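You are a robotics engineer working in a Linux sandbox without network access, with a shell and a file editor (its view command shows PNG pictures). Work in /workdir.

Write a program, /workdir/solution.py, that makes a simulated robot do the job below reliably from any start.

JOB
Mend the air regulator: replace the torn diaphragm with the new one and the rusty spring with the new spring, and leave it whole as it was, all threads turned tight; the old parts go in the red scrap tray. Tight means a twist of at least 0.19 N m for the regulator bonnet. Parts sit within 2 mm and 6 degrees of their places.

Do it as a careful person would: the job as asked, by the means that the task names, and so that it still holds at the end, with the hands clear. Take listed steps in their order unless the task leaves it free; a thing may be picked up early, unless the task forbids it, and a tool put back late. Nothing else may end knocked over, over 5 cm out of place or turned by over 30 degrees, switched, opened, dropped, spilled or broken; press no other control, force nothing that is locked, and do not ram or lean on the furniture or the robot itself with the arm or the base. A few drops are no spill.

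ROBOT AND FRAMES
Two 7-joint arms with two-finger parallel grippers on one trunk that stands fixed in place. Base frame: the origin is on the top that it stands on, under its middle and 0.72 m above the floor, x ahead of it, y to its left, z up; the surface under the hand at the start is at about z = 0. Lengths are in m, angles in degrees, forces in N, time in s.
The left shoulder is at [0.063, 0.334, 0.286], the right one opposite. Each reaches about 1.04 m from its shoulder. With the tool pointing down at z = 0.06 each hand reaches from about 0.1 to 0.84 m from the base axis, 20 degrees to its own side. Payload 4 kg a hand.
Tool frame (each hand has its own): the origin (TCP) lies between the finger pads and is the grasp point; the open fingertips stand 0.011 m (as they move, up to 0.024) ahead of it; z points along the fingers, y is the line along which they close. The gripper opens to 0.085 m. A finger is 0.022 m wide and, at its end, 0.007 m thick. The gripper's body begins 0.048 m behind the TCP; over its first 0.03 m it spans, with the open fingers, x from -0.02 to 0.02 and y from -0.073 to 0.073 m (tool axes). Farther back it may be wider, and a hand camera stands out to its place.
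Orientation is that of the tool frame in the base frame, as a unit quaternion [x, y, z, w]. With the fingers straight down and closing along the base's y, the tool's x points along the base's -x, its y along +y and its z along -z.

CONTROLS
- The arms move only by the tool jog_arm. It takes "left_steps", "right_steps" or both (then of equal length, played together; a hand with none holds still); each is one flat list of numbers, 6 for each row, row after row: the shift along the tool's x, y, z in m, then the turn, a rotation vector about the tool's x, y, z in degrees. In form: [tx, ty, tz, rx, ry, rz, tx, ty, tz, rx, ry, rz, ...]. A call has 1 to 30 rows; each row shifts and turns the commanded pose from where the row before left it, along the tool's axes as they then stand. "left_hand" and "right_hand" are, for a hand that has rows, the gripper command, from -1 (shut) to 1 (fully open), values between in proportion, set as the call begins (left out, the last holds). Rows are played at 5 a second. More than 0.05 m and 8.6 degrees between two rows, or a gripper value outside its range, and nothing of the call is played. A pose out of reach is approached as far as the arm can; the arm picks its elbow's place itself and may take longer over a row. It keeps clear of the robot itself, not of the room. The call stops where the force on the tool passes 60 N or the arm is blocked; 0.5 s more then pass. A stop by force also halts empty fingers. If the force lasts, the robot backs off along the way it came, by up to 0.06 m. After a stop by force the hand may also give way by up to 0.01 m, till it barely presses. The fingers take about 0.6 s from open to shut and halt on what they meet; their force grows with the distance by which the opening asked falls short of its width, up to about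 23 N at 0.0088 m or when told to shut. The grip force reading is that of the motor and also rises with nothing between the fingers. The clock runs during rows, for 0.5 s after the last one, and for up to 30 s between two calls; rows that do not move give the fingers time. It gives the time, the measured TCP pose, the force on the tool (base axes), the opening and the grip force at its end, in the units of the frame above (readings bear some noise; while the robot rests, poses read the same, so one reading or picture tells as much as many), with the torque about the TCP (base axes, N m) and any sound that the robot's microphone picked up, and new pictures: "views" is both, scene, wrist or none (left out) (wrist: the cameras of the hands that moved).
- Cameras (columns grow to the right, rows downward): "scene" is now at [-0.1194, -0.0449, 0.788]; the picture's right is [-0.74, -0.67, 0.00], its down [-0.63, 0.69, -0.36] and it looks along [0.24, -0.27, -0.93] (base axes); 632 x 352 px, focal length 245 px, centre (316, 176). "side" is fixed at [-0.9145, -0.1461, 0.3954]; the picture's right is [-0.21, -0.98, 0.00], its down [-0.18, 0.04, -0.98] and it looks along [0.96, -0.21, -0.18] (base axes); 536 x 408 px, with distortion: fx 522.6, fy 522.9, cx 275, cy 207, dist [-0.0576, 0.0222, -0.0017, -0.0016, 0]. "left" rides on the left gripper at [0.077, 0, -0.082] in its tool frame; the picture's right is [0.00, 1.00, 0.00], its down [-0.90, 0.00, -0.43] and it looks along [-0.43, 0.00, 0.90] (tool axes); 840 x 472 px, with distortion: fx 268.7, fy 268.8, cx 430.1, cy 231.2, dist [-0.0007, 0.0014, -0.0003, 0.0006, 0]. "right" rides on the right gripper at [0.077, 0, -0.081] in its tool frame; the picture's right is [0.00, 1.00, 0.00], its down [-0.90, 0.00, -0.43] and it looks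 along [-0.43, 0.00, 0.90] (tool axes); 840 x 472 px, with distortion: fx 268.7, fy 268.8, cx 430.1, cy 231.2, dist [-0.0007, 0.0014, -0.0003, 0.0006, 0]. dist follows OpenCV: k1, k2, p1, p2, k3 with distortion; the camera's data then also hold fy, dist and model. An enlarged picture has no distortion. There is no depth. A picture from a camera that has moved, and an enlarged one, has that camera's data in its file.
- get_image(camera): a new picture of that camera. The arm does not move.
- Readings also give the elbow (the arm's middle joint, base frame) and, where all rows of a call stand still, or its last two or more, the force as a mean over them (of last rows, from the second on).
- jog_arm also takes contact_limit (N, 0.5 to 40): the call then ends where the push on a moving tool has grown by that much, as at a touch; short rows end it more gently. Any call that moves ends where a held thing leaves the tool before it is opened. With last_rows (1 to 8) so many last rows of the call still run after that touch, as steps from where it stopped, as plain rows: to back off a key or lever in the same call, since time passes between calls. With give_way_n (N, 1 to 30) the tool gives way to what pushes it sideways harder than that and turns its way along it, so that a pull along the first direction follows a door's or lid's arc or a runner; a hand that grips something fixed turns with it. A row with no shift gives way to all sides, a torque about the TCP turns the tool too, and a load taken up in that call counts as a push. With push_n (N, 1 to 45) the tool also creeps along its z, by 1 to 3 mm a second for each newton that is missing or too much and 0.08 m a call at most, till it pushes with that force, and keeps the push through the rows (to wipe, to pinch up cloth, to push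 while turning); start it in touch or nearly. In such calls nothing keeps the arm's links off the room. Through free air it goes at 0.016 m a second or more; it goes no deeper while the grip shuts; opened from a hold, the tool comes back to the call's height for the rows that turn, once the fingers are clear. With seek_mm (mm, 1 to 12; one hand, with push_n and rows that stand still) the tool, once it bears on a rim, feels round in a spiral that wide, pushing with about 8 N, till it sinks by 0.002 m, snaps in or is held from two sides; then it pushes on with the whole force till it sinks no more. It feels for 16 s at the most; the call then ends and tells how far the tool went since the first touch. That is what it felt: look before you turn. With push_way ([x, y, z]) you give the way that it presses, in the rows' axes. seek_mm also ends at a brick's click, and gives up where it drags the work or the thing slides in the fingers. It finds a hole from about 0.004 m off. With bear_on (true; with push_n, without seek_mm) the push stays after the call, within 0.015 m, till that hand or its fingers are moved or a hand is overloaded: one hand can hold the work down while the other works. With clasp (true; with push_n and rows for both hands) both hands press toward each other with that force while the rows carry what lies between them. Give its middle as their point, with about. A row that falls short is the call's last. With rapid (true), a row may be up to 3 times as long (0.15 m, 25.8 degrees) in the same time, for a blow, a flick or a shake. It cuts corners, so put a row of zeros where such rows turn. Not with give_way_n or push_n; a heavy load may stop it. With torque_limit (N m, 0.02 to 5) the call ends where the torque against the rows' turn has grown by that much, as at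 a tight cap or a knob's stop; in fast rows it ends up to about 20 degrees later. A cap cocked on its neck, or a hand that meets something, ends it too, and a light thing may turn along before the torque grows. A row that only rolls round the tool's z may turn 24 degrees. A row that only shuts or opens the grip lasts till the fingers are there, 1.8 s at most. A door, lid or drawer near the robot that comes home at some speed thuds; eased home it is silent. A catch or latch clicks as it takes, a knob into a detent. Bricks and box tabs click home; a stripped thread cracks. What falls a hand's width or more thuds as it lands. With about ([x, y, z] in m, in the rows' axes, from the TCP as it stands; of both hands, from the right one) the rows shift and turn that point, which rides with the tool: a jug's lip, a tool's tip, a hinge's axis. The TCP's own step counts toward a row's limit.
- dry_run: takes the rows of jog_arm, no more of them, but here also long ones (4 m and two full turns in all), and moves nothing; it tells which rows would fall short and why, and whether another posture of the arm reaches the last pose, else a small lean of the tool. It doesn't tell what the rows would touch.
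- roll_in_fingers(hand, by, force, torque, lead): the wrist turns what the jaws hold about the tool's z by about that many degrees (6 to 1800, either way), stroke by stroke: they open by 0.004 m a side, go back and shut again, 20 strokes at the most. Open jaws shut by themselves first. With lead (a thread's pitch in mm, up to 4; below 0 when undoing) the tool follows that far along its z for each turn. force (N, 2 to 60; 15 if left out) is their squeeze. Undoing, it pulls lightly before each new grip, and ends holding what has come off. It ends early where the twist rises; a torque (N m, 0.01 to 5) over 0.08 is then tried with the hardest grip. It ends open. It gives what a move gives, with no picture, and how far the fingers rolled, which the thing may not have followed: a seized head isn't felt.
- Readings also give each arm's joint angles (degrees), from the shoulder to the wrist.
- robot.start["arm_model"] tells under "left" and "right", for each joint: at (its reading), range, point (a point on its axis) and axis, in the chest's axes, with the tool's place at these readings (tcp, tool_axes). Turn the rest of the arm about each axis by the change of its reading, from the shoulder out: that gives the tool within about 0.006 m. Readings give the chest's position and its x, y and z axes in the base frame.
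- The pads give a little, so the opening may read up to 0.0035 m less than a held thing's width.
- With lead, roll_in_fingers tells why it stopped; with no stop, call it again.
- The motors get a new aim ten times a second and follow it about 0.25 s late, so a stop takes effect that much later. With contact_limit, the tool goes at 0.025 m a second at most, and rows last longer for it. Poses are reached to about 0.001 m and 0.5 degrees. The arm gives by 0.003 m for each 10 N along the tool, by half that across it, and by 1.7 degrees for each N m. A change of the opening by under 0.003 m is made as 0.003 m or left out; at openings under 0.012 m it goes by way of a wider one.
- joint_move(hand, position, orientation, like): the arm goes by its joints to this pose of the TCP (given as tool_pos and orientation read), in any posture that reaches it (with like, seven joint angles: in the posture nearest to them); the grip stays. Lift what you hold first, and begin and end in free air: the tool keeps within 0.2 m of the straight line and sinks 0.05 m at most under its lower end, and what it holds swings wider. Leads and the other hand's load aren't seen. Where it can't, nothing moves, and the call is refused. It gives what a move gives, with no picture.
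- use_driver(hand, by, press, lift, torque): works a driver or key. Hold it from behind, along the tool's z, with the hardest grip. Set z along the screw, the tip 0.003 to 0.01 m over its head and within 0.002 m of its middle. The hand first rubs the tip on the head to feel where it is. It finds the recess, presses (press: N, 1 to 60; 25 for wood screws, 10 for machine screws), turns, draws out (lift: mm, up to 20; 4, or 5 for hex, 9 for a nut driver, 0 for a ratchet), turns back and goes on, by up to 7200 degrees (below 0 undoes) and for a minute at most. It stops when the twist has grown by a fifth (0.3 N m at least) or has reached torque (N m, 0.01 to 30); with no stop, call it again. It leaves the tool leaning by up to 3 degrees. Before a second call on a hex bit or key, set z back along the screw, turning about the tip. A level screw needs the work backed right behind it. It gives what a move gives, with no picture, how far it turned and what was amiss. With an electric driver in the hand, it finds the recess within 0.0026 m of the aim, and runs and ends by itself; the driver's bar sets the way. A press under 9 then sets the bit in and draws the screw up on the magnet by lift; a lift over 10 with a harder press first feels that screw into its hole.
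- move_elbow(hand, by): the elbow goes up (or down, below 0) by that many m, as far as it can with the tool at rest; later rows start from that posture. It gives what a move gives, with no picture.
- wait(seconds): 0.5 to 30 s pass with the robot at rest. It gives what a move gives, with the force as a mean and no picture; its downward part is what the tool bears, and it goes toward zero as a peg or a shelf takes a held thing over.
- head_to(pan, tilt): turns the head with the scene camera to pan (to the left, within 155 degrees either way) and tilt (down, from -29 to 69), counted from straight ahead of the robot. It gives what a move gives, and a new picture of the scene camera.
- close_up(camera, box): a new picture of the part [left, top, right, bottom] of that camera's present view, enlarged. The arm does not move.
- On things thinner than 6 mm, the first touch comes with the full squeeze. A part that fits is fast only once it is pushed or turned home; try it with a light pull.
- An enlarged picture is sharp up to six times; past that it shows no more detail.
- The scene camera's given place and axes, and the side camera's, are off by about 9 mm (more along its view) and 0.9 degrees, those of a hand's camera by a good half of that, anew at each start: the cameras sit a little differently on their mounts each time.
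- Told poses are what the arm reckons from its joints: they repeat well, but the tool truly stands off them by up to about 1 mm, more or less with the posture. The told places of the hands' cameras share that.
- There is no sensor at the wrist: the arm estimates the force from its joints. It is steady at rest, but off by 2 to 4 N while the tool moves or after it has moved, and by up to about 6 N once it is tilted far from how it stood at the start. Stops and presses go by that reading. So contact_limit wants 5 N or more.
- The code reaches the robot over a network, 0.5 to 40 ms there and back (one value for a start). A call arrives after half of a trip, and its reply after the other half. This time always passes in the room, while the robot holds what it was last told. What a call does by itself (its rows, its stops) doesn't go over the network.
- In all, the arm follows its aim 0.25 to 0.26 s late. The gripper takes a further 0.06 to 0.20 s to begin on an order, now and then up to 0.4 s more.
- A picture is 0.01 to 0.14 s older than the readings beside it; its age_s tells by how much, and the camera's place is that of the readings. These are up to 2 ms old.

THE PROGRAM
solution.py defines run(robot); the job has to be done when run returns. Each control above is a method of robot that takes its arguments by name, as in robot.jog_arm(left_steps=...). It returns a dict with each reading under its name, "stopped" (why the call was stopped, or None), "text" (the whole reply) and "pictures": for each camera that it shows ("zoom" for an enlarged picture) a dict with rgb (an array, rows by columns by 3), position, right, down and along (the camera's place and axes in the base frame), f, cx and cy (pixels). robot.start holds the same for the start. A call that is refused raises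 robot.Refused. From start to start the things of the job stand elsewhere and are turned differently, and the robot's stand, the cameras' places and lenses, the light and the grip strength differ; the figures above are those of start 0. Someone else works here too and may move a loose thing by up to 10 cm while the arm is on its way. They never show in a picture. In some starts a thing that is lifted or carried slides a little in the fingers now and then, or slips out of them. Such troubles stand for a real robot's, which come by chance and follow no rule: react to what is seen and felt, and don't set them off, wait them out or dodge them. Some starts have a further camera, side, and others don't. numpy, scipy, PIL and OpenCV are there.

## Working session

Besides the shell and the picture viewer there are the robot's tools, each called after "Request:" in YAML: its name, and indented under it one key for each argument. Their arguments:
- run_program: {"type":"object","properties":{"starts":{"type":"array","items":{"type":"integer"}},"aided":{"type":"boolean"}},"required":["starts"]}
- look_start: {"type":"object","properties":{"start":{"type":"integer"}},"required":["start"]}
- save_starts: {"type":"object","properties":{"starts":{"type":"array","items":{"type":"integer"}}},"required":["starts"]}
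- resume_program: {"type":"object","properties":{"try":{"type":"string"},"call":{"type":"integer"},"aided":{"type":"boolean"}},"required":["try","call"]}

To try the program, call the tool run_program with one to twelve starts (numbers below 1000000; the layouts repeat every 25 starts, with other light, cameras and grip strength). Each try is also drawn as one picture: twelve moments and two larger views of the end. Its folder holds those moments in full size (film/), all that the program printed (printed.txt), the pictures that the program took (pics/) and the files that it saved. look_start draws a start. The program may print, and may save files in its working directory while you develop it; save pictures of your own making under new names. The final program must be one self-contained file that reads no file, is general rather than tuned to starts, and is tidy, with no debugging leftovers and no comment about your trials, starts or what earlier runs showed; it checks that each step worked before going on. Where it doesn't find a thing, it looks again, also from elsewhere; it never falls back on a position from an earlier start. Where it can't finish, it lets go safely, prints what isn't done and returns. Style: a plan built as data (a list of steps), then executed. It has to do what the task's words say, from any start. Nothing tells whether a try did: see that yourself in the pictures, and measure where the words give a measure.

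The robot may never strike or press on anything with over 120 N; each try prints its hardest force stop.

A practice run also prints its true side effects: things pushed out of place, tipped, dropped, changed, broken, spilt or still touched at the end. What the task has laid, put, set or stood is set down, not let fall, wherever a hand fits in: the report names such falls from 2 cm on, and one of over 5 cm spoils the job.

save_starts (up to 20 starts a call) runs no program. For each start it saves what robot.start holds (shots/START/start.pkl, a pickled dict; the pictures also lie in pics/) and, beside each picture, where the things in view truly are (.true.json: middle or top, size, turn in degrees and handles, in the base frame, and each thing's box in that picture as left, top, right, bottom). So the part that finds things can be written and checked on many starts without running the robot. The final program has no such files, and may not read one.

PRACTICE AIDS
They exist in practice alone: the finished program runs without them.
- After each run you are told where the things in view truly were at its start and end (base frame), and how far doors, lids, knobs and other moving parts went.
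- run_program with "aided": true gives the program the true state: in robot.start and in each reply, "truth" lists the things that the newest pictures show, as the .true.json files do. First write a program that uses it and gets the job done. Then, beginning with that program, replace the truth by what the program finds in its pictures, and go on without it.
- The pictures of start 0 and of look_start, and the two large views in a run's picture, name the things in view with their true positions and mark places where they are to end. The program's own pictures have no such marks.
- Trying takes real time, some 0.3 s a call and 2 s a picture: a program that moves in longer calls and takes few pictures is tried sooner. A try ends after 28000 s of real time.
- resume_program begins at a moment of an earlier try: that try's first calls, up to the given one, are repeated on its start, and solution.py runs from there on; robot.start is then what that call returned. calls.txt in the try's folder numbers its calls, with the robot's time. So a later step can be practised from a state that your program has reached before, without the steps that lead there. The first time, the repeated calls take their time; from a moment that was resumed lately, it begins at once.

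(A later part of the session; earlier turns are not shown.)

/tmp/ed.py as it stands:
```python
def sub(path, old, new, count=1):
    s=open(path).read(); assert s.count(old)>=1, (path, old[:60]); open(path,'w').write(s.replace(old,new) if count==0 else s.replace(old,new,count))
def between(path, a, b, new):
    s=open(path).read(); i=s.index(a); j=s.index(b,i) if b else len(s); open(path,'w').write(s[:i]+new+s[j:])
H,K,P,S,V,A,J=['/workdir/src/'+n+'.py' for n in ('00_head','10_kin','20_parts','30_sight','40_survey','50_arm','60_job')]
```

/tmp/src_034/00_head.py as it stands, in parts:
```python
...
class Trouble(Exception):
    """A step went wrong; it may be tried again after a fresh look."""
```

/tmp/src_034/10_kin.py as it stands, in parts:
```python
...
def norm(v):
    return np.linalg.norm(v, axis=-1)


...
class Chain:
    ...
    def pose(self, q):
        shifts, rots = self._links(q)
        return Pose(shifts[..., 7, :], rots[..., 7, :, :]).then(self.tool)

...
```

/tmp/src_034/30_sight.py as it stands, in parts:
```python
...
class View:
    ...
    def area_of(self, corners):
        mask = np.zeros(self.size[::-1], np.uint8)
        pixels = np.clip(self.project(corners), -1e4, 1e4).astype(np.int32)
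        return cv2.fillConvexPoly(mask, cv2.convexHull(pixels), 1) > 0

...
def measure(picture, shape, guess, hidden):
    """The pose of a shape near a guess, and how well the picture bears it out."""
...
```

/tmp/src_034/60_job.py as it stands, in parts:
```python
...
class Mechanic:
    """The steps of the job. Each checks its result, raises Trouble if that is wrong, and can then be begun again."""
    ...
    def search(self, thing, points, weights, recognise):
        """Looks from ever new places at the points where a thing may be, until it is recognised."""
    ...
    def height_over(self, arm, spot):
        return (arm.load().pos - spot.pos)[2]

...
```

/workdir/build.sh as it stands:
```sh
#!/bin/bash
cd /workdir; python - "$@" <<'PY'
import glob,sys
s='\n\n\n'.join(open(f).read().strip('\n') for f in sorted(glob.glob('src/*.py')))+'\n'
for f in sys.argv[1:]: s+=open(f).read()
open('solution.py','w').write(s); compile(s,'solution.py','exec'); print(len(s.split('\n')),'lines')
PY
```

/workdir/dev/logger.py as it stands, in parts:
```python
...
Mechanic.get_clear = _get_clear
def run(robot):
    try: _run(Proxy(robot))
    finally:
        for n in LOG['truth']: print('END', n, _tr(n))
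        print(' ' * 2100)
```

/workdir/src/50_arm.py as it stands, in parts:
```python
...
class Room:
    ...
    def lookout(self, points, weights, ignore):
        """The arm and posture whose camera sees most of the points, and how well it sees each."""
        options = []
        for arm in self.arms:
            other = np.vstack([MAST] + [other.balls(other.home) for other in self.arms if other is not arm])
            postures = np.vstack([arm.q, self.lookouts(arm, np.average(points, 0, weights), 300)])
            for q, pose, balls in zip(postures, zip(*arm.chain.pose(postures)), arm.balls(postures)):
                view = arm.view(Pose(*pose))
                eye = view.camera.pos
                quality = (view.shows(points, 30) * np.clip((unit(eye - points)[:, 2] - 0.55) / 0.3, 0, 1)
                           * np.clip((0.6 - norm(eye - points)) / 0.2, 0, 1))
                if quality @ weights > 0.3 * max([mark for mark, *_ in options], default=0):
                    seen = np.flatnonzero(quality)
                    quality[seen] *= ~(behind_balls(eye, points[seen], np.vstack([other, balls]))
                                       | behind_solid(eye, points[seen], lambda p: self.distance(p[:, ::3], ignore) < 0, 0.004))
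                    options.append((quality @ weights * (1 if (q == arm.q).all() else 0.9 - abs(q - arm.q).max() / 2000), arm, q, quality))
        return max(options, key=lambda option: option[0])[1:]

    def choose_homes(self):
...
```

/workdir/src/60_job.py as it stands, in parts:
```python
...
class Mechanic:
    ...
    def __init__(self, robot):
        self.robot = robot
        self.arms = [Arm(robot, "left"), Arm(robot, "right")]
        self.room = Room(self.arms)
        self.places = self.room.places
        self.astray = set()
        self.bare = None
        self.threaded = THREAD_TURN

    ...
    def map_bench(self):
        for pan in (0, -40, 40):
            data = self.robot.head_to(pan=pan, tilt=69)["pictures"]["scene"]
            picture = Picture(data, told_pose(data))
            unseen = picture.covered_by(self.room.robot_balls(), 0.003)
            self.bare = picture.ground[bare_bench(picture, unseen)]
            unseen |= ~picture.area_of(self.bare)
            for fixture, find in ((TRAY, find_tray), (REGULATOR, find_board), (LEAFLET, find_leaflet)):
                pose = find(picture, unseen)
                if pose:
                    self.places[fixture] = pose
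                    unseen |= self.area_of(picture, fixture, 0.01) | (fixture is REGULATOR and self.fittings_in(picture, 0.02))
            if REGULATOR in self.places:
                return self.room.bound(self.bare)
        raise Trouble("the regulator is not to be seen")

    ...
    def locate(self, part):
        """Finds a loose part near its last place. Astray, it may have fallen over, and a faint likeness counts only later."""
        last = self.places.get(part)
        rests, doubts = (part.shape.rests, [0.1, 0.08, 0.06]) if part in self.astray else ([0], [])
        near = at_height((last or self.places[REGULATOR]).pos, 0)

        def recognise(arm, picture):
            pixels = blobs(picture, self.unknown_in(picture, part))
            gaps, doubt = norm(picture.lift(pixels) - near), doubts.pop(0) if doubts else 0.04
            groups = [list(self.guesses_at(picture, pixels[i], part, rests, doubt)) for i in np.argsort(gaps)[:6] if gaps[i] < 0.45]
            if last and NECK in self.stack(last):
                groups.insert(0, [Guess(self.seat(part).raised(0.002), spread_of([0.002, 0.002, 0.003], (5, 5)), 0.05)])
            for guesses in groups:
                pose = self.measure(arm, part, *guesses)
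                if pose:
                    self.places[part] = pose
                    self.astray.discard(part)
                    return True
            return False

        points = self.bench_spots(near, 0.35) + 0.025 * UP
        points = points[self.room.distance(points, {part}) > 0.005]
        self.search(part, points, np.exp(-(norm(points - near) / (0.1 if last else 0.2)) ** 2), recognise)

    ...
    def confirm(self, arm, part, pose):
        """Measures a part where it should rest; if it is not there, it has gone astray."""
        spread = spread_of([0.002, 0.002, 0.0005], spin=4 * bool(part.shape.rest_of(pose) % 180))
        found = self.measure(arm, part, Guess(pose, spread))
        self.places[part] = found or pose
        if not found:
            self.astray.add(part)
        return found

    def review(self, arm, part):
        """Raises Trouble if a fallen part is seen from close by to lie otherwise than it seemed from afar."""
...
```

```bash
cd /workdir && cat src/30_sight.py src/40_survey.py
```

```text
# --------------------------------------------------------------------------- pictures

def sample(image, pixels):
    """The image's values at pixel places of any leading shape."""
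    flat = pixels.reshape(-1, 2).astype(np.float32)
    rows = np.resize(flat, (len(flat) // 1024 + 1, 1024, 2))
    values = cv2.remap(image, rows, None, cv2.INTER_LINEAR, borderMode=cv2.BORDER_CONSTANT)
    return values.reshape(-1, *image.shape[2:])[:len(flat)].reshape(pixels.shape[:-1] + image.shape[2:])


class View:
    """What a camera at a pose takes in."""

    def __init__(self, data, camera):
        self.camera, self.focal = camera, data["f"]
        self.centre, self.size = np.array([data["cx"], data["cy"]]), np.array(data["rgb"].shape[1::-1])

    def project(self, points):
        p = (points - self.camera.pos) @ self.camera.rot
        return p[..., :2] / np.maximum(p[..., 2:], 1e-3) * self.focal + self.centre

    def lift(self, pixels, height=0.0):
        """Where the rays of pixels meet a level."""
        rays = vec(*np.moveaxis((pixels - self.centre) / self.focal, -1, 0), 1) @ self.camera.rot.T
        return self.camera.pos + rays * (height - self.camera.pos[2]) / np.minimum(rays[..., 2:], -0.05)

    def shows(self, points, border=4):
        pixels = self.project(points)
        return ((pixels > border) & (pixels < self.size - border)).all(-1)

    def scale(self, points):
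        """Pixels per metre at the points."""
        return self.focal / np.maximum(self.camera.inner(points)[..., 2], 1e-3)

    def box_around(self, points):
        pixels = self.project(points)
        low, high = pixels.min(0), pixels.max(0)
        size = self.size * np.clip(((high - low) / self.size).max(), 1 / 6, 1)
        corner = np.clip((low + high - size) / 2, 0, self.size - size)
        return [int(v) for v in (*corner, *(corner + size))]

    def area_of(self, corners):
        mask = np.zeros(self.size[::-1], np.uint8)
        pixels = np.clip(self.project(corners), -1e4, 1e4).astype(np.int32)
        return cv2.fillConvexPoly(mask, cv2.convexHull(pixels), 1) > 0

    def covered_by(self, balls, slack):
        mask = np.zeros(self.size[::-1], np.uint8)
        for ball in balls[self.camera.inner(balls[:, :3])[:, 2] > balls[:, 3] + 0.03]:
            cv2.circle(mask, self.project(ball[:3]).astype(int).tolist(), int((ball[3] + slack) * self.scale(ball[:3])), 1, -1)
        return mask > 0


def told_pose(data):
    return Pose(np.array(data["position"]), np.column_stack([data["right"], data["down"], data["along"]]))


class Picture(View):
    """A picture taken by a camera at a pose."""

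    def __init__(self, data, camera):
        super().__init__(data, camera)
        self.rgb = data["rgb"].astype(np.float32)
        self.blurred = {}

    @cached_property
    def levels(self):
        return np.log(cv2.GaussianBlur(self.rgb, (0, 0), 1.0) + 8)

    @cached_property
    def blueness(self):
        """How much bluer than the bench each pixel is."""
        blue = self.levels[..., 2] - self.levels[..., 0]
        return blue - np.percentile(blue[norm(self.ground) < 0.6], 80)

    @cached_property
    def redness(self):
        return 2 * self.levels[..., 0] - 2 * self.levels[..., 1] + np.minimum(self.levels[..., 2] - self.levels[..., 1], 0)

    @cached_property
    def brightness(self):
        return cv2.GaussianBlur(self.rgb.mean(2), (0, 0), 10) + 12

    def across(self, points, tangents):
        """Pixel places of line elements and the directions across them."""
        pixels = self.project(points)
        return pixels, unit(self.project(points + 1e-4 * tangents) - pixels)[..., ::-1] * [1, -1]

    def contrast(self, pixels, across, blur):
        """From 0 to 1, how strongly the colour steps across the pixels."""
        if blur not in self.blurred:
            self.blurred[blur] = cv2.GaussianBlur(self.rgb, (0, 0), blur)
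        step = sample(self.blurred[blur], pixels + across * blur) - sample(self.blurred[blur], pixels - across * blur)
        step = norm(step) / (sample(self.brightness, pixels) + 1)
        return step / (step + 0.2) * ((pixels > 2 * blur) & (pixels < self.size - 2 * blur)).all(-1)

    @cached_property
    def ground(self):
        """Where each pixel's ray meets the bench's level."""
        return self.lift(np.indices(self.size).T)

    @cached_property
    def foreign(self):
        """From 0 to 1, how surely each pixel is less blue than the bench."""
        return np.clip((-self.blueness - 0.17) / 0.15, 0, 1)

    def odd_in(self, area):
        """The pixels of an area that have another hue than most of it, or are much darker."""
        if not area.any():
            return area
        step = self.levels - np.median(self.levels[area], axis=0)
        return area & ((norm(step - step.mean(2, keepdims=True)) > 0.15) | (step.mean(2) < -0.9))


def evolve(score, guesses, stages, keep=30, count=400):
    """The best guess and its score, after breeding the guesses through stages from coarse to fine."""
    random = np.random.default_rng(0)
    for stage in stages:
        marks = score(guesses, stage)
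        order = np.argsort(-marks)[:keep]
        best = guesses[order]
        a, b, c = best[random.integers(keep, size=(3, count))]
        guesses = np.vstack([best, a + (b - c) * random.uniform(0.2, 1.0, (count, 1))])
    return best[0], marks[order[0]]


def placed(picture, edges, pose, changes):
    """The edges in the picture, for each of the changes of their pose."""
    pos, rot = pose.changed(changes)
    return picture.across(pos[:, None] + edges[0] @ rot.swapaxes(1, 2), edges[1] @ rot.swapaxes(1, 2))


def search_edges(picture, edges, pose, spread, count):
    """Distinct changes of the pose, within about the spread, that lay the edges roughly on the picture's."""
    scale = picture.scale(pose.pos)
    few = [e[::len(e) // 70 + 1] for e in edges]
    random = np.random.default_rng(0)
    guesses = random.normal(size=(count, 6)) * spread * 1.2
    for blur, keep in ((0.0005, 300), (0.0003, 100)):
        pixels, across = placed(picture, few, pose, guesses)
        marks = picture.contrast(pixels, across, max(blur * scale, 0.8)).mean(1) - 0.002 * ((guesses / spread) ** 2).sum(1)
        best = np.argsort(-marks)[:keep]
        changes, pixels = guesses[best], pixels[best]
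        guesses = np.vstack([changes, *(changes + random.normal(size=(20, keep, 6)) * spread * 0.15)])
    alike = norm(pixels[:, None] - pixels).mean(2) < 0.0004 * scale
    return changes[~np.tril(alike, -1).any(1)][:14]


def polish_edges(picture, edges, pose, spread, change):
    """The change that lays the edges exactly on the picture's, and how well the picture bears them out."""
    scale = picture.scale(pose.pos)
    nudges = np.vstack([np.zeros(6), np.eye(6) * 1e-5])
    for reach in (0.0009, 0.0007, 0.0005, 0.0004, 0.0003, 0.00025):
        pixels, across = placed(picture, edges, pose, change + nudges)
        offsets = np.linspace(-1, 1, 21) * max(reach * scale, 1.5)
        contrast = picture.contrast(pixels[0, :, None] + across[0, :, None] * offsets[:, None], across[0, :, None], 1.0)
        best = (contrast * (1 - 0.2 * (offsets / offsets[-1]) ** 2)).argmax(1)
        error, strength = offsets[best], contrast.max(1)
        weight = strength * (abs(best - 10) < 10) / (1 + (2.5 * error / offsets[-1]) ** 2) * 30 / len(error) / (1e-4 * scale) ** 2
        jac = ((pixels[1:] - pixels[0]) * across[0]).sum(-1) / 1e-5
        change = change + np.linalg.solve(jac * weight @ jac.T + np.diag(spread ** -2), jac * weight @ error - change / spread ** 2)
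    beside = picture.contrast(pixels[0, :, None] + across[0, :, None] * offsets[[0, -1], None] * 3, across[0, :, None], 1.0)
    return change, (contrast[:, 7:14].max(1) - beside.min(1)).mean() - 0.002 * ((change / spread) ** 2).sum()


def fit_edges(picture, edges, pose, spread, count=12000):
    """The change of the pose that lays the edges best on the picture's, and how well the picture bears them out."""
    return max((polish_edges(picture, edges, pose, spread, change) for change in search_edges(picture, edges, pose, spread, count)),
               key=lambda fit: fit[1])


def finger_edges(opening):
    """The edges of both pads as the hand's camera sees them, in the tool frame."""
    lines = np.array([[(11, 1.55, -36.5), (11, 1.55, -7)], [(11, 6.6, -36.5), (11, 6.6, -7)],
                      [(11, 2.2, -37.45), (11, 6, -37.45)], [(10, 0.8, -2), (10, 5.6, -2)],
                      [(-11, 0, -36.5), (-11, 0, -7)], [(-11, 0.3, -37.45), (-11, 1.8, -37.45)],
                      [(-4, 0, 0), (4, 0, 0)]]) / 1000 + vec(0, opening / 2, tip_reach(opening))
    starts, ends = np.vstack([lines, lines * [1, -1, 1]]).swapaxes(0, 1)
    return np.linspace(starts, ends, 12, axis=1).reshape(-1, 3), np.repeat(unit(ends - starts), 12, axis=0)


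def spread_of(shift, tilt=(0, 0), spin=0):
    return np.r_[shift, np.radians([*tilt, spin])] + 1e-7


class Guess(NamedTuple):
    """Where a part may be. The spread holds along level axes through its middle; the doubt is taken off the support."""
    pose: Pose
    spread: np.ndarray
    doubt: float = 0.0


def measure(picture, shape, guess, hidden):
    """The pose of a shape near a guess, and how well the picture bears it out."""
    level = Pose(guess.pose.outer(UP * shape.middle), about_z(heading(guess.pose)))
    within = level.inverse().then(guess.pose)
    spread = guess.spread + np.r_[0, 0, 0, abs(within.rot[:, 2]) * shape.spin_spread]

    def in_view(spun, change):
        pose = level.changed(change).then(spun)
        points, tangents = shape.edges(pose.inner(picture.camera.pos))
        seen = picture.shows(pose.outer(points)) & ~hidden(pose.outer(points))
        return spun.outer(points[seen]), apply(spun.rot, tangents[seen])

    fits = [(np.zeros(6), 0.0)]
    for spun in map(within.spun, shape.spins):
        edges = in_view(spun, np.zeros(6))
        if len(edges[0]) >= 20:
            rough, _ = fit_edges(picture, edges, level, spread, 12000 // len(shape.spins) + 3000)
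            edges = in_view(spun, rough)
            if len(edges[0]) >= 20:
                fits.append(polish_edges(picture, edges, level, spread, rough))
    change, support = max(fits, key=lambda fit: fit[1])
    found = level.changed(change).then(within)
    return Pose(found.pos, nearest_turn(guess.pose.rot, found.rot[:, 2])), support - guess.doubt
# --------------------------------------------------------------------------- finding things on the bench

def bare_bench(picture, unseen):
    """The pixels that surely show the bench's top."""
    smooth = cv2.morphologyEx(picture.levels[..., 0], cv2.MORPH_GRADIENT, np.ones((3, 3), np.uint8)) < 0.2
    mask = (picture.foreign < 0.2) & smooth & ~unseen & (norm(picture.ground) < 1.0)
    mask = cv2.morphologyEx(mask.astype(np.uint8), cv2.MORPH_OPEN, np.ones((5, 5), np.uint8))
    count, labels = cv2.connectedComponents(mask)
    clear_blue = np.bincount(labels[(picture.foreign == 0) & (norm(picture.ground) < 0.65)], minlength=count)
    return (clear_blue > 200)[labels] & (mask > 0)


def fit_outline(picture, likeness, outline, bands, least):
    """The pose on the bench at which an outline encloses what is like the thing (1) and not what is unlike it (-1).

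    None unless the inner bands, taken together, are at least that much like it.
    """
    pixels = np.argwhere(likeness > 0.9)[:, ::-1]
    if len(pixels) < 100:
        return None
    likeness = likeness.astype(np.float32)
    inner = np.vstack([outline(-band) for band in bands])
    outer = np.vstack([outline(band) for band in bands[:2]])
    rim = outline(0)
    tangents = unit(np.roll(rim, -4, 0) - rim)

    def marks(guesses, thinning):
        pos, rot = at_height(guesses, 0)[:, None], about_z(guesses[:, 2]).swapaxes(1, 2)
        within, around = (sample(likeness, picture.project(pos + p[::thinning] @ rot)) for p in (inner, outer))
        edge = picture.contrast(*picture.across(pos + rim[::thinning] @ rot, tangents[::thinning] @ rot), 2.0)
        return (within + 2 * np.minimum(within, 0)).mean(1), np.maximum(-around, -0.3).mean(1), edge.mean(1)

    def score(guesses, thinning):
        return np.array([1, 1, 3]) @ marks(guesses, thinning)

    random = np.random.default_rng(0)
    spots = picture.lift(random.choice(pixels, 12000), random.choice(rim[:, 2:], 12000))
    guesses = np.column_stack([spots[:, :2], random.uniform(-180, 180, 12000)])
    jitter = random.normal(size=(300, 3)) * [0.015, 0.015, 12]
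    fits = [evolve(score, guess + jitter, [1] * 10, 15, 120) for guess in guesses[np.argsort(-score(guesses, 5))[:8]]]
    best, _ = max(fits, key=lambda fit: fit[1])
    within, around, edge = marks(best[None], 1)
    return Pose(at_height(best, 0), about_z(best[2])) if within > least and around > 0.1 else None


def find_tray(picture, unseen):
    return fit_outline(picture, np.clip((picture.redness - 0.6) / 0.3, -1, 1) * ~unseen, TRAY.outline, (0.004, 0.014, 0.035), 0.15)


def find_board(picture, unseen):
    return fit_outline(picture, (2 * picture.foreign - 1) * ~unseen, REGULATOR.outline, (0.004, 0.012, 0.025), 0.3)


def find_leaflet(picture, unseen):
    return fit_outline(picture, (2 * picture.foreign - 1) * ~unseen, LEAFLET.outline, (0.01, 0.025, 0.06, 0.11), 0.1)


def blobs(picture, mask):
    """The middles of the patches of a mask that have about the size of a part."""
    mask = cv2.morphologyEx(mask.astype(np.uint8), cv2.MORPH_OPEN, np.ones((3, 3), np.uint8))
    _, _, stats, middles = cv2.connectedComponentsWithStats(mask)
    scale = picture.scale(picture.lift(middles))
    return middles[(stats[:, cv2.CC_STAT_AREA] > (0.011 * scale) ** 2) & (stats[:, 2:4].max(1) < 0.13 * scale)]
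```

View /tmp/m.png

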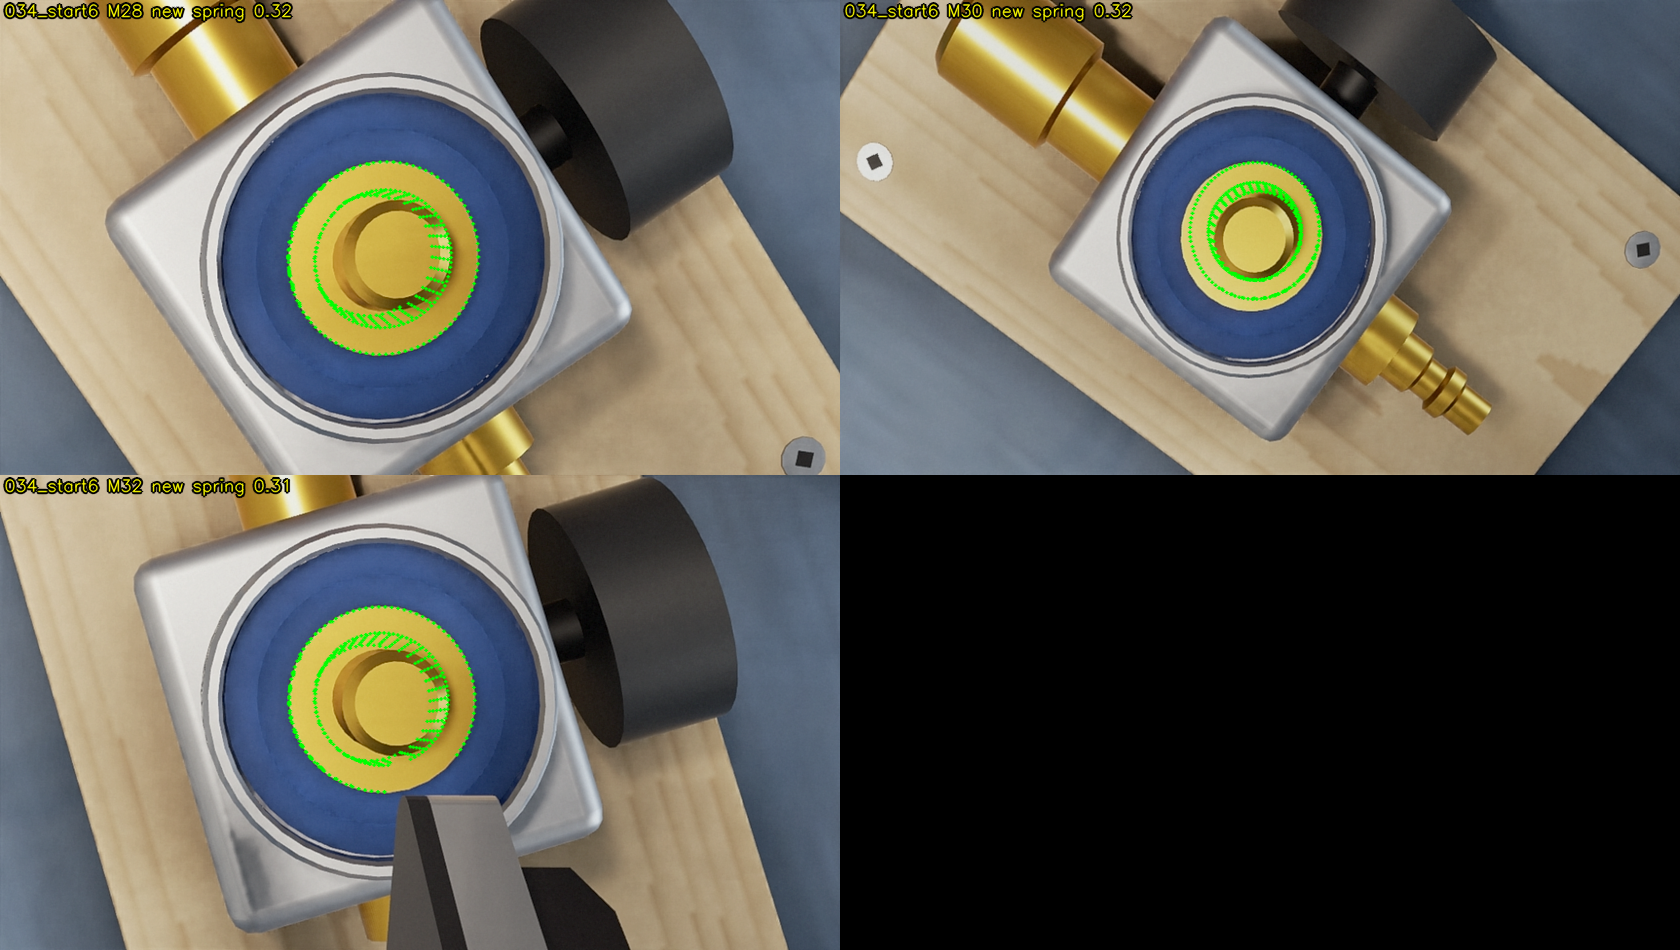

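```bash
cd /workdir && python - <<'E'
exec(open('/tmp/ed.py').read())
sub(J,"        self.astray = set()\n","        self.astray, self.false_leads = set(), {}\n")
sub(J,'''        """Finds a loose part near its last place. Astray, it may have fallen over, and a faint likeness counts only later."""
        last = self.places.get(part)
''','''        """Finds a loose part near its last place. Astray, it may have fallen over.

        A faint likeness, or one where a close look has just found nothing, counts only after some other views.
        """
        last, false_lead = self.places.get(part), self.false_leads.pop(part, None)
''')
sub(J,'''                pose = self.measure(arm, part, *guesses)
                if pose:
''','''                pose = self.measure(arm, part, *guesses)
                if pose and not (doubts and false_lead and norm(pose.pos - false_lead.pos) < 0.015):
''')
sub(J,'''        if not found:
            self.astray.add(part)
        return found
''','''        if not found:
            self.astray.add(part)
            self.false_leads[part] = pose
        return found
''')
E
grep -n "print(" src/*.py
```

```text
src/60_job.py:413:            print(f"  left {self.height_over(arm, spot):.4f}")
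src/60_job.py:416:                print(f"  left {self.height_over(arm, spot):.4f} after seek")
src/60_job.py:431:        print("  off", (off * 1000).round(1))
src/60_job.py:575:            print(f"Done: {words}.")
src/60_job.py:578:            print(f"Trouble while trying to {words}: {trouble}.")
src/60_job.py:588:            print("Not done: " + "; ".join(words for words, *_ in PLAN[index:]) + ".")
```

```bash
cd /workdir && python - <<'E'
exec(open('/tmp/ed.py').read())
sub(J,'''            print(f"  left {self.height_over(arm, spot):.4f}")\n''','')
sub(J,'''                print(f"  left {self.height_over(arm, spot):.4f} after seek")\n''','')
sub(J,'''        print("  off", (off * 1000).round(1))\n''','')
s=open('dev/logger.py').read()
s=s.replace("def run(robot):\n","""_ho = Mechanic.height_over
def _height_over(self, arm, spot):
    h = _ho(self, arm, spot); print(f"  left {h:.4f}"); return h
Mechanic.height_over = _height_over
def run(robot):
""")
open('dev/logger.py','w').write(s)
E
grep -B14 "Done: screw the bonnet tight" runs/034_start24/printed.txt | sed 's/ p=.*yaw/ yaw/; s/F=\[[^]]*\] //' | cut -c1-220; echo; grep -ihoE "(sound|heard|microphone)[^']{0,80}" runs/03[1-4]_*/printed.txt | sort | uniq -c | sort -rn | head
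```

```text
  #435 973.8 jog_a l n1 {'left_hand': 0.042} yaw=76.7 tilt=29.7 T=[0.01, 0.17, 0.02] w=0.0444 g=0.0
  #436 974.7 jog_a l n2 {} yaw=85.9 tilt=29.7 T=[-0.17, 0.18, -0.13] w=0.0444 g=0.1
  #437 976.3 jog_a l n1 {'left_hand': -1.0} yaw=85.9 tilt=29.7 T=[-0.14, 0.17, -0.14] w=0.0348 g=30.0
  #438 977.4 jog_a l n12 {'torque_limit': 0.3} yaw=75.5 tilt=29.7 T=[-0.01, -0.11, -0.16] w=0.034 g=29.8 STOP stopped in row 3 (left hand): the torque grew by the amount asked; the commanded pose is now the mea
  #439 978.3 jog_a l n1 {'left_hand': 0.042} yaw=75.5 tilt=29.7 T=[0.05, 0.01, -0.09] w=0.0444 g=0.1
  #440 979.2 jog_a l n2 {} yaw=86.3 tilt=29.7 T=[-0.11, 0.03, -0.3] w=0.0444 g=0.1
  #441 980.3 jog_a l n1 {'left_hand': -1.0} yaw=86.2 tilt=29.7 T=[-0.03, 0.13, -0.32] w=0.0348 g=30.6
  #442 981.4 jog_a l n12 {'torque_limit': 0.3} yaw=77.0 tilt=29.7 T=[0.07, -0.07, -0.18] w=0.034 g=30.5 STOP stopped in row 3 (left hand): the torque grew by the amount asked; the commanded pose is now the mea
  #443 982.7 jog_a l n4 {} yaw=69.9 tilt=29.9 T=[-0.03, 0.21, 0.49] w=0.0348 g=30.5
  #444 984.0 jog_a l n1 {'left_hand': 0.042} yaw=70.0 tilt=29.8 T=[0.05, 0.17, -0.09] w=0.044 g=0.0
  #445 986.5 jog_a l n10 {} yaw=-9.9 tilt=29.8 T=[0.15, 0.13, -0.05] w=0.044 g=0.0
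  #446 988.7 jog_a l n8 {} yaw=-9.8 tilt=29.7 T=[0.19, 0.09, -0.3] w=0.044 g=0.1
  M63 regulator bonnet sup=0.50 ok  pos=[ 0.0958 -0.2087  0.0576] tilt=0.2 moved=[0.6 0.3 0.6] err=[0.6 0.3 0.6] truth=[0.095, -0.209, 0.094] z[0.057, 0.131] yaw94.0 tilt0 @990 cpu=0.3
  off [0.6 0.3 0.6]
Done: screw the bonnet tight.

     19 heard: thud
      1 heard: thud, thud
```

```bash
cd /workdir && python - <<'E'
import glob,re,numpy as np
out=[]
for f in sorted(glob.glob('runs/03[0-4]_*/printed.txt')):
    L=[l for l in open(f).read().split('Done: screw the bonnet tight')[0].split('\n') if l.startswith('  #')]
    if 'Done: screw the bonnet tight' not in open(f).read(): continue
    i=max(k for k,l in enumerate(L) if 'torque_limit' in l)
    T=lambda l: eval(re.search(r'T=(\[.*?\])',l).group(1))[2]
    out.append((T(L[i+1]),T(L[i+1])-T(L[i+2]),T(L[i+1])-T(L[i-1])))
o=np.array(out); print(len(o)); print(o.min(0),np.median(o,0),o.max(0)); print(np.sort(o[:,0]))
E
```

```text
22
[0.13 0.23 0.26] [0.46  0.445 0.47 ] [1.06 0.97 1.03]
[0.13 0.16 0.26 0.31 0.34 0.34 0.34 0.41 0.42 0.43 0.45 0.47 0.49 0.49
 0.55 0.55 0.57 0.59 0.69 0.8  0.9  1.06]
```

```bash
cd /workdir && python - <<'E'
exec(open('/tmp/ed.py').read())
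sub(A,"""        return max(options, key=lambda option: option[0])[1:]
""","""        if not options:
            raise Trouble("no hand can bring its camera near enough")
        return max(options, key=lambda option: option[0])[1:]
""")
sub(J,"""            unseen |= ~picture.area_of(self.bare)
""","""            if len(self.bare) < 1000:
                continue
            unseen |= ~picture.area_of(self.bare)
""")
E
./build.sh dev/logger.py
cat > dev/sum.sh <<'E'
#!/bin/bash
# sum.sh RUN: one line per start and its troubles
for d in runs/$1_*; do f=$d/printed.txt; echo "== ${d##*start} done=$(grep -c '^Done' $f) refused=$(grep -c REFUSED $f) weak=$(grep -E '^  M[0-9]+ .* ok ' $f | grep -oE 'sup=0\.2[0-7]' | wc -l)"; grep -E "Trouble|Not done|STOP.*(blocked|passed)|Error" $f | sed 's/while trying to //' | cut -c1-140; done
E
chmod +x dev/sum.sh
```

```text
1757 lines
```

Request:
run_program:
  starts: [43,44,46,47,48,49,50,53,55,60,67,71]
  aided: true

```text
start 43: the program ran to its end; ended at 731 s after 373 calls; force stops 0; side effects: none; picture: runs/035_start43/film.png
truly, at the start (base frame, m): new diaphragm middle [0.183, -0.05, 0.009], turned 68.0 degrees; new spring middle [0.12, 0.02, 0.017], turned 25.0 degrees; regulator bonnet middle [0.08, -0.185, 0.094], turned 90.0 degrees; scrap top [0.023, 0.148, 0.004], turned 94.0 degrees
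truly, at the end (base frame, m): new diaphragm middle [0.08, -0.185, 0.072], turned 28.0 degrees; new spring middle [0.08, -0.186, 0.084], turned -167.0 degrees; regulator bonnet middle [0.08, -0.185, 0.094], turned -113.0 degrees; torn diaphragm middle [0.044, 0.147, 0.013], turned 10.0 degrees; rusty spring middle [-0.017, 0.142, 0.021], turned 180.0 degrees; scrap top [0.023, 0.148, 0.004], turned 94.0 degrees; red scrap tray middle [0.023, 0.148, 0.015], turned 94.0 degrees
aw94.0 tiltNone @731
END regulator leaflet [-0.233, -0.16, 0.133] z[0.0, 0.265] yaw91.0 tilt0 @701
END red scrap tray [0.023, 0.148, 0.015] z[0.0, 0.03] yaw94.0 tilt0 @731
END spring button [0.08, -0.186, 0.103] z[0.095, 0.111] yaw90.0 tilt0 @701
END torn diaphragm [0.044, 0.147, 0.013] z[0.004, 0.022] yaw10.0 tilt0 @731
END rusty spring [-0.017, 0.142, 0.021] z[0.004, 0.038] yaw180.0 tilt0 @731

start 44: the program ran to its end; ended at 586 s after 349 calls; force stops 0; side effects: none; picture: runs/035_start44/film.png
truly, at the start (base frame, m): new diaphragm middle [0.168, 0.02, 0.009], turned -25.0 degrees; new spring middle [0.172, -0.057, 0.017], turned -19.0 degrees; regulator bonnet middle [0.08, -0.085, 0.094], turned 90.0 degrees; scrap top [0.076, 0.154, 0.004], turned 75.0 degrees
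truly, at the end (base frame, m): new diaphragm middle [0.08, -0.085, 0.072], turned -5.0 degrees; new spring middle [0.079, -0.085, 0.084], turned 11.0 degrees; regulator bonnet middle [0.08, -0.085, 0.094], turned -49.0 degrees; torn diaphragm middle [0.037, 0.165, 0.013], turned 150.0 degrees; rusty spring middle [0.091, 0.131, 0.021], turned 40.0 degrees; scrap top [0.076, 0.154, 0.004], turned 75.0 degrees
75.0 tiltNone @586
END red scrap tray [0.076, 0.154, 0.015] z[0.0, 0.03] yaw75.0 tilt0 @577
END regulator leaflet [-0.212, -0.046, 0.133] z[0.0, 0.265] yaw76.0 tilt0 @577
END torn diaphragm [0.037, 0.165, 0.013] z[0.004, 0.022] yaw150.0 tilt0 @586
END rusty spring [0.091, 0.131, 0.021] z[0.004, 0.038] yaw40.0 tilt0 @586
END spring button [0.079, -0.085, 0.103] z[0.095, 0.111] yaw110.0 tilt0 @586

start 46: the program ran to its end; ended at 731 s after 400 calls; force stops 0; side effects: none; picture: runs/035_start46/film.png
truly, at the start (base frame, m): new diaphragm middle [0.13, -0.066, 0.009], turned -165.0 degrees; new spring middle [0.161, -0.144, 0.017], turned -166.0 degrees; regulator bonnet middle [0.03, -0.135, 0.094], turned 90.0 degrees; scrap top [0.09, 0.174, 0.004], turned 112.0 degrees
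truly, at the end (base frame, m): new diaphragm middle [0.03, -0.135, 0.072], turned 169.0 degrees; new spring middle [0.03, -0.134, 0.084], turned 158.0 degrees; spring button middle [0.03, -0.135, 0.103], turned 137.0 degrees; regulator bonnet middle [0.03, -0.135, 0.094], turned -137.0 degrees; torn diaphragm middle [0.062, 0.186, 0.013], turned 8.0 degrees; rusty spring middle [0.114, 0.163, 0.021], turned 41.0 degrees; scrap top [0.09, 0.174, 0.004], turned 112.0 degrees
yaw112.0 tiltNone @731
END regulator leaflet [-0.204, -0.03, 0.133] z[0.0, 0.265] yaw86.0 tilt0 @725
END red scrap tray [0.09, 0.174, 0.015] z[0.0, 0.03] yaw112.0 tilt0 @725
END torn diaphragm [0.062, 0.186, 0.013] z[0.004, 0.022] yaw8.0 tilt0 @731
END rusty spring [0.114, 0.163, 0.021] z[0.004, 0.038] yaw41.0 tilt0 @731
END spring button [0.03, -0.135, 0.103] z[0.095, 0.111] yaw137.0 tilt0 @731

start 47: the program ran to its end; ended at 602 s after 346 calls; force stops 0; side effects: none; picture: runs/035_start47/film.png
truly, at the start (base frame, m): new diaphragm middle [0.252, 0.005, 0.009], turned -103.0 degrees; new spring middle [0.031, -0.11, 0.017], turned 53.0 degrees; regulator bonnet middle [0.13, -0.035, 0.094], turned 90.0 degrees; scrap top [0.162, 0.161, 0.004], turned -6.0 degrees; red scrap tray middle [0.162, 0.161, 0.015], turned -6.0 degrees
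truly, at the end (base frame, m): new diaphragm middle [0.13, -0.035, 0.072], turned -110.0 degrees; new spring middle [0.13, -0.035, 0.084], turned 110.0 degrees; regulator bonnet middle [0.13, -0.035, 0.094], turned -91.0 degrees; torn diaphragm middle [0.184, 0.178, 0.013], turned 150.0 degrees; rusty spring middle [0.141, 0.143, 0.021], turned 120.0 degrees; scrap top [0.162, 0.161, 0.004], turned -6.0 degrees
w-6.0 tiltNone @602
END red scrap tray [0.162, 0.161, 0.015] z[0.0, 0.03] yaw-6.0 tilt0 @592
END regulator leaflet [-0.196, 0.022, 0.133] z[0.0, 0.265] yaw88.0 tilt0 @592
END torn diaphragm [0.184, 0.178, 0.013] z[0.004, 0.022] yaw150.0 tilt0 @602
END rusty spring [0.141, 0.143, 0.021] z[0.004, 0.038] yaw120.0 tilt0 @602
END spring button [0.13, -0.035, 0.103] z[0.095, 0.111] yaw169.0 tilt0 @435

start 48: the program ran to its end; ended at 589 s after 346 calls; force stops 0; side effects: none; picture: runs/035_start48/film.png
truly, at the start (base frame, m): new diaphragm middle [0.092, -0.102, 0.009], turned -155.0 degrees; new spring middle [0.234, -0.158, 0.017], turned 79.0 degrees; regulator bonnet middle [0.095, -0.209, 0.094], turned -45.0 degrees; scrap top [0.278, -0.474, 0.004], turned -48.0 degrees; regulator leaflet middle [0.36, -0.075, 0.133], turned -49.0 degrees; red scrap tray middle [0.278, -0.474, 0.015], turned -48.0 degrees
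truly, at the end (base frame, m): new diaphragm middle [0.096, -0.209, 0.072], turned -45.0 degrees; new spring middle [0.096, -0.209, 0.084], turned -172.0 degrees; regulator bonnet middle [0.095, -0.209, 0.094], turned 142.0 degrees; torn diaphragm middle [0.252, -0.5, 0.013], turned -75.0 degrees; rusty spring middle [0.295, -0.459, 0.021], turned 13.0 degrees; scrap top [0.278, -0.474, 0.004], turned -48.0 degrees; regulator leaflet middle [0.36, -0.075, 0.133], turned -49.0 degrees
8.0 tiltNone @589
END regulator leaflet [0.36, -0.075, 0.133] z[0.0, 0.265] yaw-49.0 tilt0 @589
END red scrap tray [0.278, -0.474, 0.015] z[0.0, 0.03] yaw-48.0 tilt0 @581
END spring button [0.096, -0.209, 0.103] z[0.095, 0.111] yaw-45.0 tilt0 @589
END torn diaphragm [0.252, -0.5, 0.013] z[0.004, 0.022] yaw-75.0 tilt0 @589
END rusty spring [0.295, -0.459, 0.021] z[0.004, 0.038] yaw13.0 tilt0 @589

start 49: the program ran to its end; ended at 633 s after 376 calls; force stops 0; side effects: none; picture: runs/035_start49/film.png
truly, at the start (base frame, m): new diaphragm middle [0.184, -0.47, 0.009], turned 129.0 degrees; new spring middle [0.192, -0.113, 0.017], turned 37.0 degrees; regulator bonnet middle [0.095, -0.209, 0.094], turned -45.0 degrees; scrap top [0.374, -0.401, 0.004], turned -58.0 degrees; regulator leaflet middle [0.419, -0.046, 0.133], turned -48.0 degrees; red scrap tray middle [0.374, -0.401, 0.015], turned -58.0 degrees
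truly, at the end (base frame, m): new diaphragm middle [0.095, -0.209, 0.072], turned 97.0 degrees; new spring middle [0.095, -0.209, 0.084], turned 38.0 degrees; spring button middle [0.095, -0.209, 0.103], turned -66.0 degrees; regulator bonnet middle [0.095, -0.209, 0.094], turned -106.0 degrees; torn diaphragm middle [0.352, -0.439, 0.013], turned -5.0 degrees; rusty spring middle [0.392, -0.391, 0.021], turned 25.0 degrees; scrap top [0.374, -0.402, 0.004], turned -58.0 degrees; regulator leaflet middle [0.419, -0.046, 0.133], turned -48.0 degrees
0 tiltNone @634
END regulator leaflet [0.419, -0.046, 0.133] z[0.0, 0.265] yaw-48.0 tilt0 @634
END red scrap tray [0.374, -0.402, 0.015] z[0.0, 0.03] yaw-58.0 tilt0 @628
END spring button [0.095, -0.209, 0.103] z[0.095, 0.111] yaw-66.0 tilt0 @634
END torn diaphragm [0.352, -0.439, 0.013] z[0.004, 0.022] yaw-5.0 tilt0 @634
END rusty spring [0.392, -0.391, 0.021] z[0.004, 0.038] yaw25.0 tilt0 @634

start 50: the program ran to its end; ended at 734 s after 436 calls; force stops 0; side effects: none; picture: runs/035_start50/film.png
truly, at the start (base frame, m): new diaphragm middle [0.167, -0.399, 0.009], turned -72.0 degrees; new spring middle [0.194, -0.158, 0.017], turned 166.0 degrees; regulator bonnet middle [0.095, -0.209, 0.094], turned -45.0 degrees; scrap top [0.287, -0.499, 0.004], turned -28.0 degrees; regulator leaflet middle [0.347, -0.06, 0.133], turned -30.0 degrees; red scrap tray middle [0.287, -0.499, 0.015], turned -28.0 degrees
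truly, at the end (base frame, m): new diaphragm middle [0.096, -0.209, 0.072], turned -102.0 degrees; new spring middle [0.096, -0.209, 0.084], turned 106.0 degrees; regulator bonnet middle [0.095, -0.209, 0.094], turned -129.0 degrees; torn diaphragm middle [0.28, -0.515, 0.013], turned -65.0 degrees; rusty spring middle [0.307, -0.464, 0.021], turned 48.0 degrees; scrap top [0.287, -0.499, 0.004], turned -28.0 degrees; regulator leaflet middle [0.347, -0.06, 0.133], turned -30.0 degrees
-28.0 tiltNone @734
END regulator leaflet [0.347, -0.06, 0.133] z[0.0, 0.265] yaw-30.0 tilt0 @734
END red scrap tray [0.287, -0.499, 0.015] z[0.0, 0.03] yaw-28.0 tilt0 @726
END spring button [0.096, -0.21, 0.103] z[0.095, 0.111] yaw4.0 tilt0 @554
END torn diaphragm [0.28, -0.515, 0.013] z[0.004, 0.022] yaw-65.0 tilt0 @734
END rusty spring [0.307, -0.464, 0.021] z[0.004, 0.038] yaw48.0 tilt0 @734

start 53: the program ran to its end; ended at 598 s after 340 calls; force stops 0; side effects: none; picture: runs/035_start53/film.png
truly, at the start (base frame, m): new diaphragm middle [0.094, 0.07, 0.009], turned 48.0 degrees; new spring middle [0.207, 0.083, 0.017], turned -87.0 degrees; regulator bonnet middle [0.12, 0.185, 0.094], turned -90.0 degrees; scrap top [0.177, -0.088, 0.004], turned -93.0 degrees; regulator leaflet middle [0.482, 0.164, 0.133], turned -85.0 degrees
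truly, at the end (base frame, m): new spring middle [0.12, 0.185, 0.084], turned -87.0 degrees; regulator bonnet middle [0.12, 0.185, 0.094], turned 60.0 degrees; torn diaphragm middle [0.157, -0.087, 0.013], turned -60.0 degrees; rusty spring middle [0.218, -0.089, 0.021], turned -101.0 degrees; scrap top [0.177, -0.088, 0.004], turned -93.0 degrees; regulator leaflet middle [0.482, 0.164, 0.133], turned -85.0 degrees
0 tiltNone @598
END regulator leaflet [0.482, 0.164, 0.133] z[0.0, 0.265] yaw-85.0 tilt0 @598
END red scrap tray [0.177, -0.088, 0.015] z[0.0, 0.03] yaw-93.0 tilt0 @584
END torn diaphragm [0.157, -0.087, 0.013] z[0.004, 0.022] yaw-60.0 tilt0 @598
END rusty spring [0.218, -0.089, 0.021] z[0.004, 0.038] yaw-101.0 tilt0 @598
END spring button [0.12, 0.185, 0.103] z[0.095, 0.111] yaw-90.0 tilt0 @417

start 55: the program ran to its end; ended at 567 s after 349 calls; force stops 0; side effects: none; picture: runs/035_start55/film.png
truly, at the start (base frame, m): new diaphragm middle [0.162, -0.384, 0.009], turned 127.0 degrees; new spring middle [0.203, -0.304, 0.017], turned 139.0 degrees; regulator bonnet middle [0.095, -0.209, 0.094], turned -45.0 degrees; scrap top [0.333, -0.42, 0.004], turned -50.0 degrees; regulator leaflet middle [0.381, -0.103, 0.133], turned -53.0 degrees; red scrap tray middle [0.333, -0.42, 0.015], turned -50.0 degrees
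truly, at the end (base frame, m): new diaphragm middle [0.095, -0.208, 0.072], turned 116.0 degrees; new spring middle [0.095, -0.208, 0.084], turned 143.0 degrees; regulator bonnet middle [0.095, -0.209, 0.094], turned 161.0 degrees; torn diaphragm middle [0.317, -0.463, 0.013], turned 0.0 degrees; rusty spring middle [0.349, -0.408, 0.021], turned 13.0 degrees; scrap top [0.333, -0.42, 0.004], turned -50.0 degrees; regulator leaflet middle [0.381, -0.103, 0.133], turned -53.0 degrees
.0 tiltNone @567
END regulator leaflet [0.381, -0.103, 0.133] z[0.0, 0.265] yaw-53.0 tilt0 @567
END red scrap tray [0.333, -0.42, 0.015] z[0.0, 0.03] yaw-50.0 tilt0 @564
END spring button [0.096, -0.208, 0.103] z[0.095, 0.111] yaw-115.0 tilt0 @438
END torn diaphragm [0.317, -0.463, 0.013] z[0.004, 0.022] yaw0.0 tilt0 @567
END rusty spring [0.349, -0.408, 0.021] z[0.004, 0.038] yaw13.0 tilt0 @567

start 60: the program ran to its end; ended at 740 s after 417 calls; force stops 0; side effects: none; picture: runs/035_start60/film.png
truly, at the start (base frame, m): new diaphragm middle [0.055, -0.096, 0.009], turned -113.0 degrees; new spring middle [0.271, -0.337, 0.017], turned 97.0 degrees; regulator bonnet middle [0.095, -0.209, 0.094], turned -45.0 degrees; scrap top [0.299, -0.492, 0.004], turned -18.0 degrees; regulator leaflet middle [0.407, -0.053, 0.133], turned -46.0 degrees; red scrap tray middle [0.299, -0.492, 0.015], turned -18.0 degrees
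truly, at the end (base frame, m): new diaphragm middle [0.096, -0.209, 0.072], turned -3.0 degrees; new spring middle [0.096, -0.209, 0.084], turned 42.0 degrees; regulator bonnet middle [0.095, -0.209, 0.094], turned 177.0 degrees; torn diaphragm middle [0.293, -0.511, 0.013], turned -55.0 degrees; rusty spring middle [0.312, -0.455, 0.021], turned 4.0 degrees; scrap top [0.299, -0.492, 0.004], turned -18.0 degrees; regulator leaflet middle [0.407, -0.053, 0.133], turned -46.0 degrees
0 tiltNone @740
END regulator leaflet [0.407, -0.053, 0.133] z[0.0, 0.265] yaw-46.0 tilt0 @740
END red scrap tray [0.299, -0.492, 0.015] z[0.0, 0.03] yaw-18.0 tilt0 @733
END torn diaphragm [0.293, -0.511, 0.013] z[0.004, 0.022] yaw-55.0 tilt0 @740
END rusty spring [0.312, -0.455, 0.021] z[0.004, 0.038] yaw4.0 tilt0 @740
END spring button [0.096, -0.209, 0.103] z[0.095, 0.111] yaw-58.0 tilt0 @740

start 67: the program ran to its end; ended at 730 s after 395 calls; force stops 0; side effects: none; picture: runs/035_start67/film.png
truly, at the start (base frame, m): new diaphragm middle [0.163, -0.209, 0.009], turned -40.0 degrees; new spring middle [0.003, -0.259, 0.017], turned 97.0 degrees; regulator bonnet middle [0.025, -0.138, 0.094], turned -45.0 degrees; scrap top [0.225, -0.369, 0.004], turned -60.0 degrees; regulator leaflet middle [0.221, 0.061, 0.133], turned -33.0 degrees; red scrap tray middle [0.225, -0.369, 0.015], turned -60.0 degrees
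truly, at the end (base frame, m): new diaphragm middle [0.025, -0.138, 0.072], turned -128.0 degrees; new spring middle [0.024, -0.138, 0.084], turned 36.0 degrees; spring button middle [0.025, -0.138, 0.103], turned 64.0 degrees; regulator bonnet middle [0.025, -0.138, 0.094], turned 51.0 degrees; torn diaphragm middle [0.209, -0.381, 0.013], turned -71.0 degrees; rusty spring middle [0.262, -0.351, 0.021], turned -71.0 degrees; scrap top [0.225, -0.369, 0.004], turned -60.0 degrees; regulator leaflet middle [0.221, 0.061, 0.133], turned -33.0 degrees
0 tiltNone @730
END regulator leaflet [0.221, 0.061, 0.133] z[0.0, 0.265] yaw-33.0 tilt0 @730
END red scrap tray [0.225, -0.369, 0.015] z[0.0, 0.03] yaw-60.0 tilt0 @726
END torn diaphragm [0.209, -0.381, 0.013] z[0.004, 0.022] yaw-71.0 tilt0 @730
END rusty spring [0.262, -0.351, 0.021] z[0.004, 0.038] yaw-71.0 tilt0 @730
END spring button [0.025, -0.138, 0.103] z[0.095, 0.111] yaw64.0 tilt0 @730

start 71: the program ran to its end; ended at 643 s after 379 calls; force stops 0; side effects: none; picture: runs/035_start71/film.png
truly, at the start (base frame, m): new diaphragm middle [0.13, -0.066, 0.009], turned -165.0 degrees; new spring middle [0.161, -0.144, 0.017], turned -166.0 degrees; regulator bonnet middle [0.03, -0.135, 0.094], turned 90.0 degrees; scrap top [0.09, 0.174, 0.004], turned 112.0 degrees
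truly, at the end (base frame, m): new diaphragm middle [0.03, -0.135, 0.072], turned 175.0 degrees; new spring middle [0.03, -0.136, 0.084], turned -151.0 degrees; spring button middle [0.03, -0.136, 0.103], turned 50.0 degrees; regulator bonnet middle [0.03, -0.135, 0.094], turned -60.0 degrees; torn diaphragm middle [0.126, 0.19, 0.013], turned 40.0 degrees; rusty spring middle [0.069, 0.168, 0.021], turned -10.0 degrees; scrap top [0.09, 0.174, 0.004], turned 112.0 degrees
yaw112.0 tiltNone @643
END regulator leaflet [-0.204, -0.03, 0.133] z[0.0, 0.265] yaw86.0 tilt0 @637
END red scrap tray [0.09, 0.174, 0.015] z[0.0, 0.03] yaw112.0 tilt0 @637
END torn diaphragm [0.126, 0.19, 0.013] z[0.004, 0.022] yaw40.0 tilt0 @643
END rusty spring [0.069, 0.168, 0.021] z[0.004, 0.038] yaw-10.0 tilt0 @643
END spring button [0.03, -0.136, 0.103] z[0.095, 0.111] yaw50.0 tilt0 @643
```

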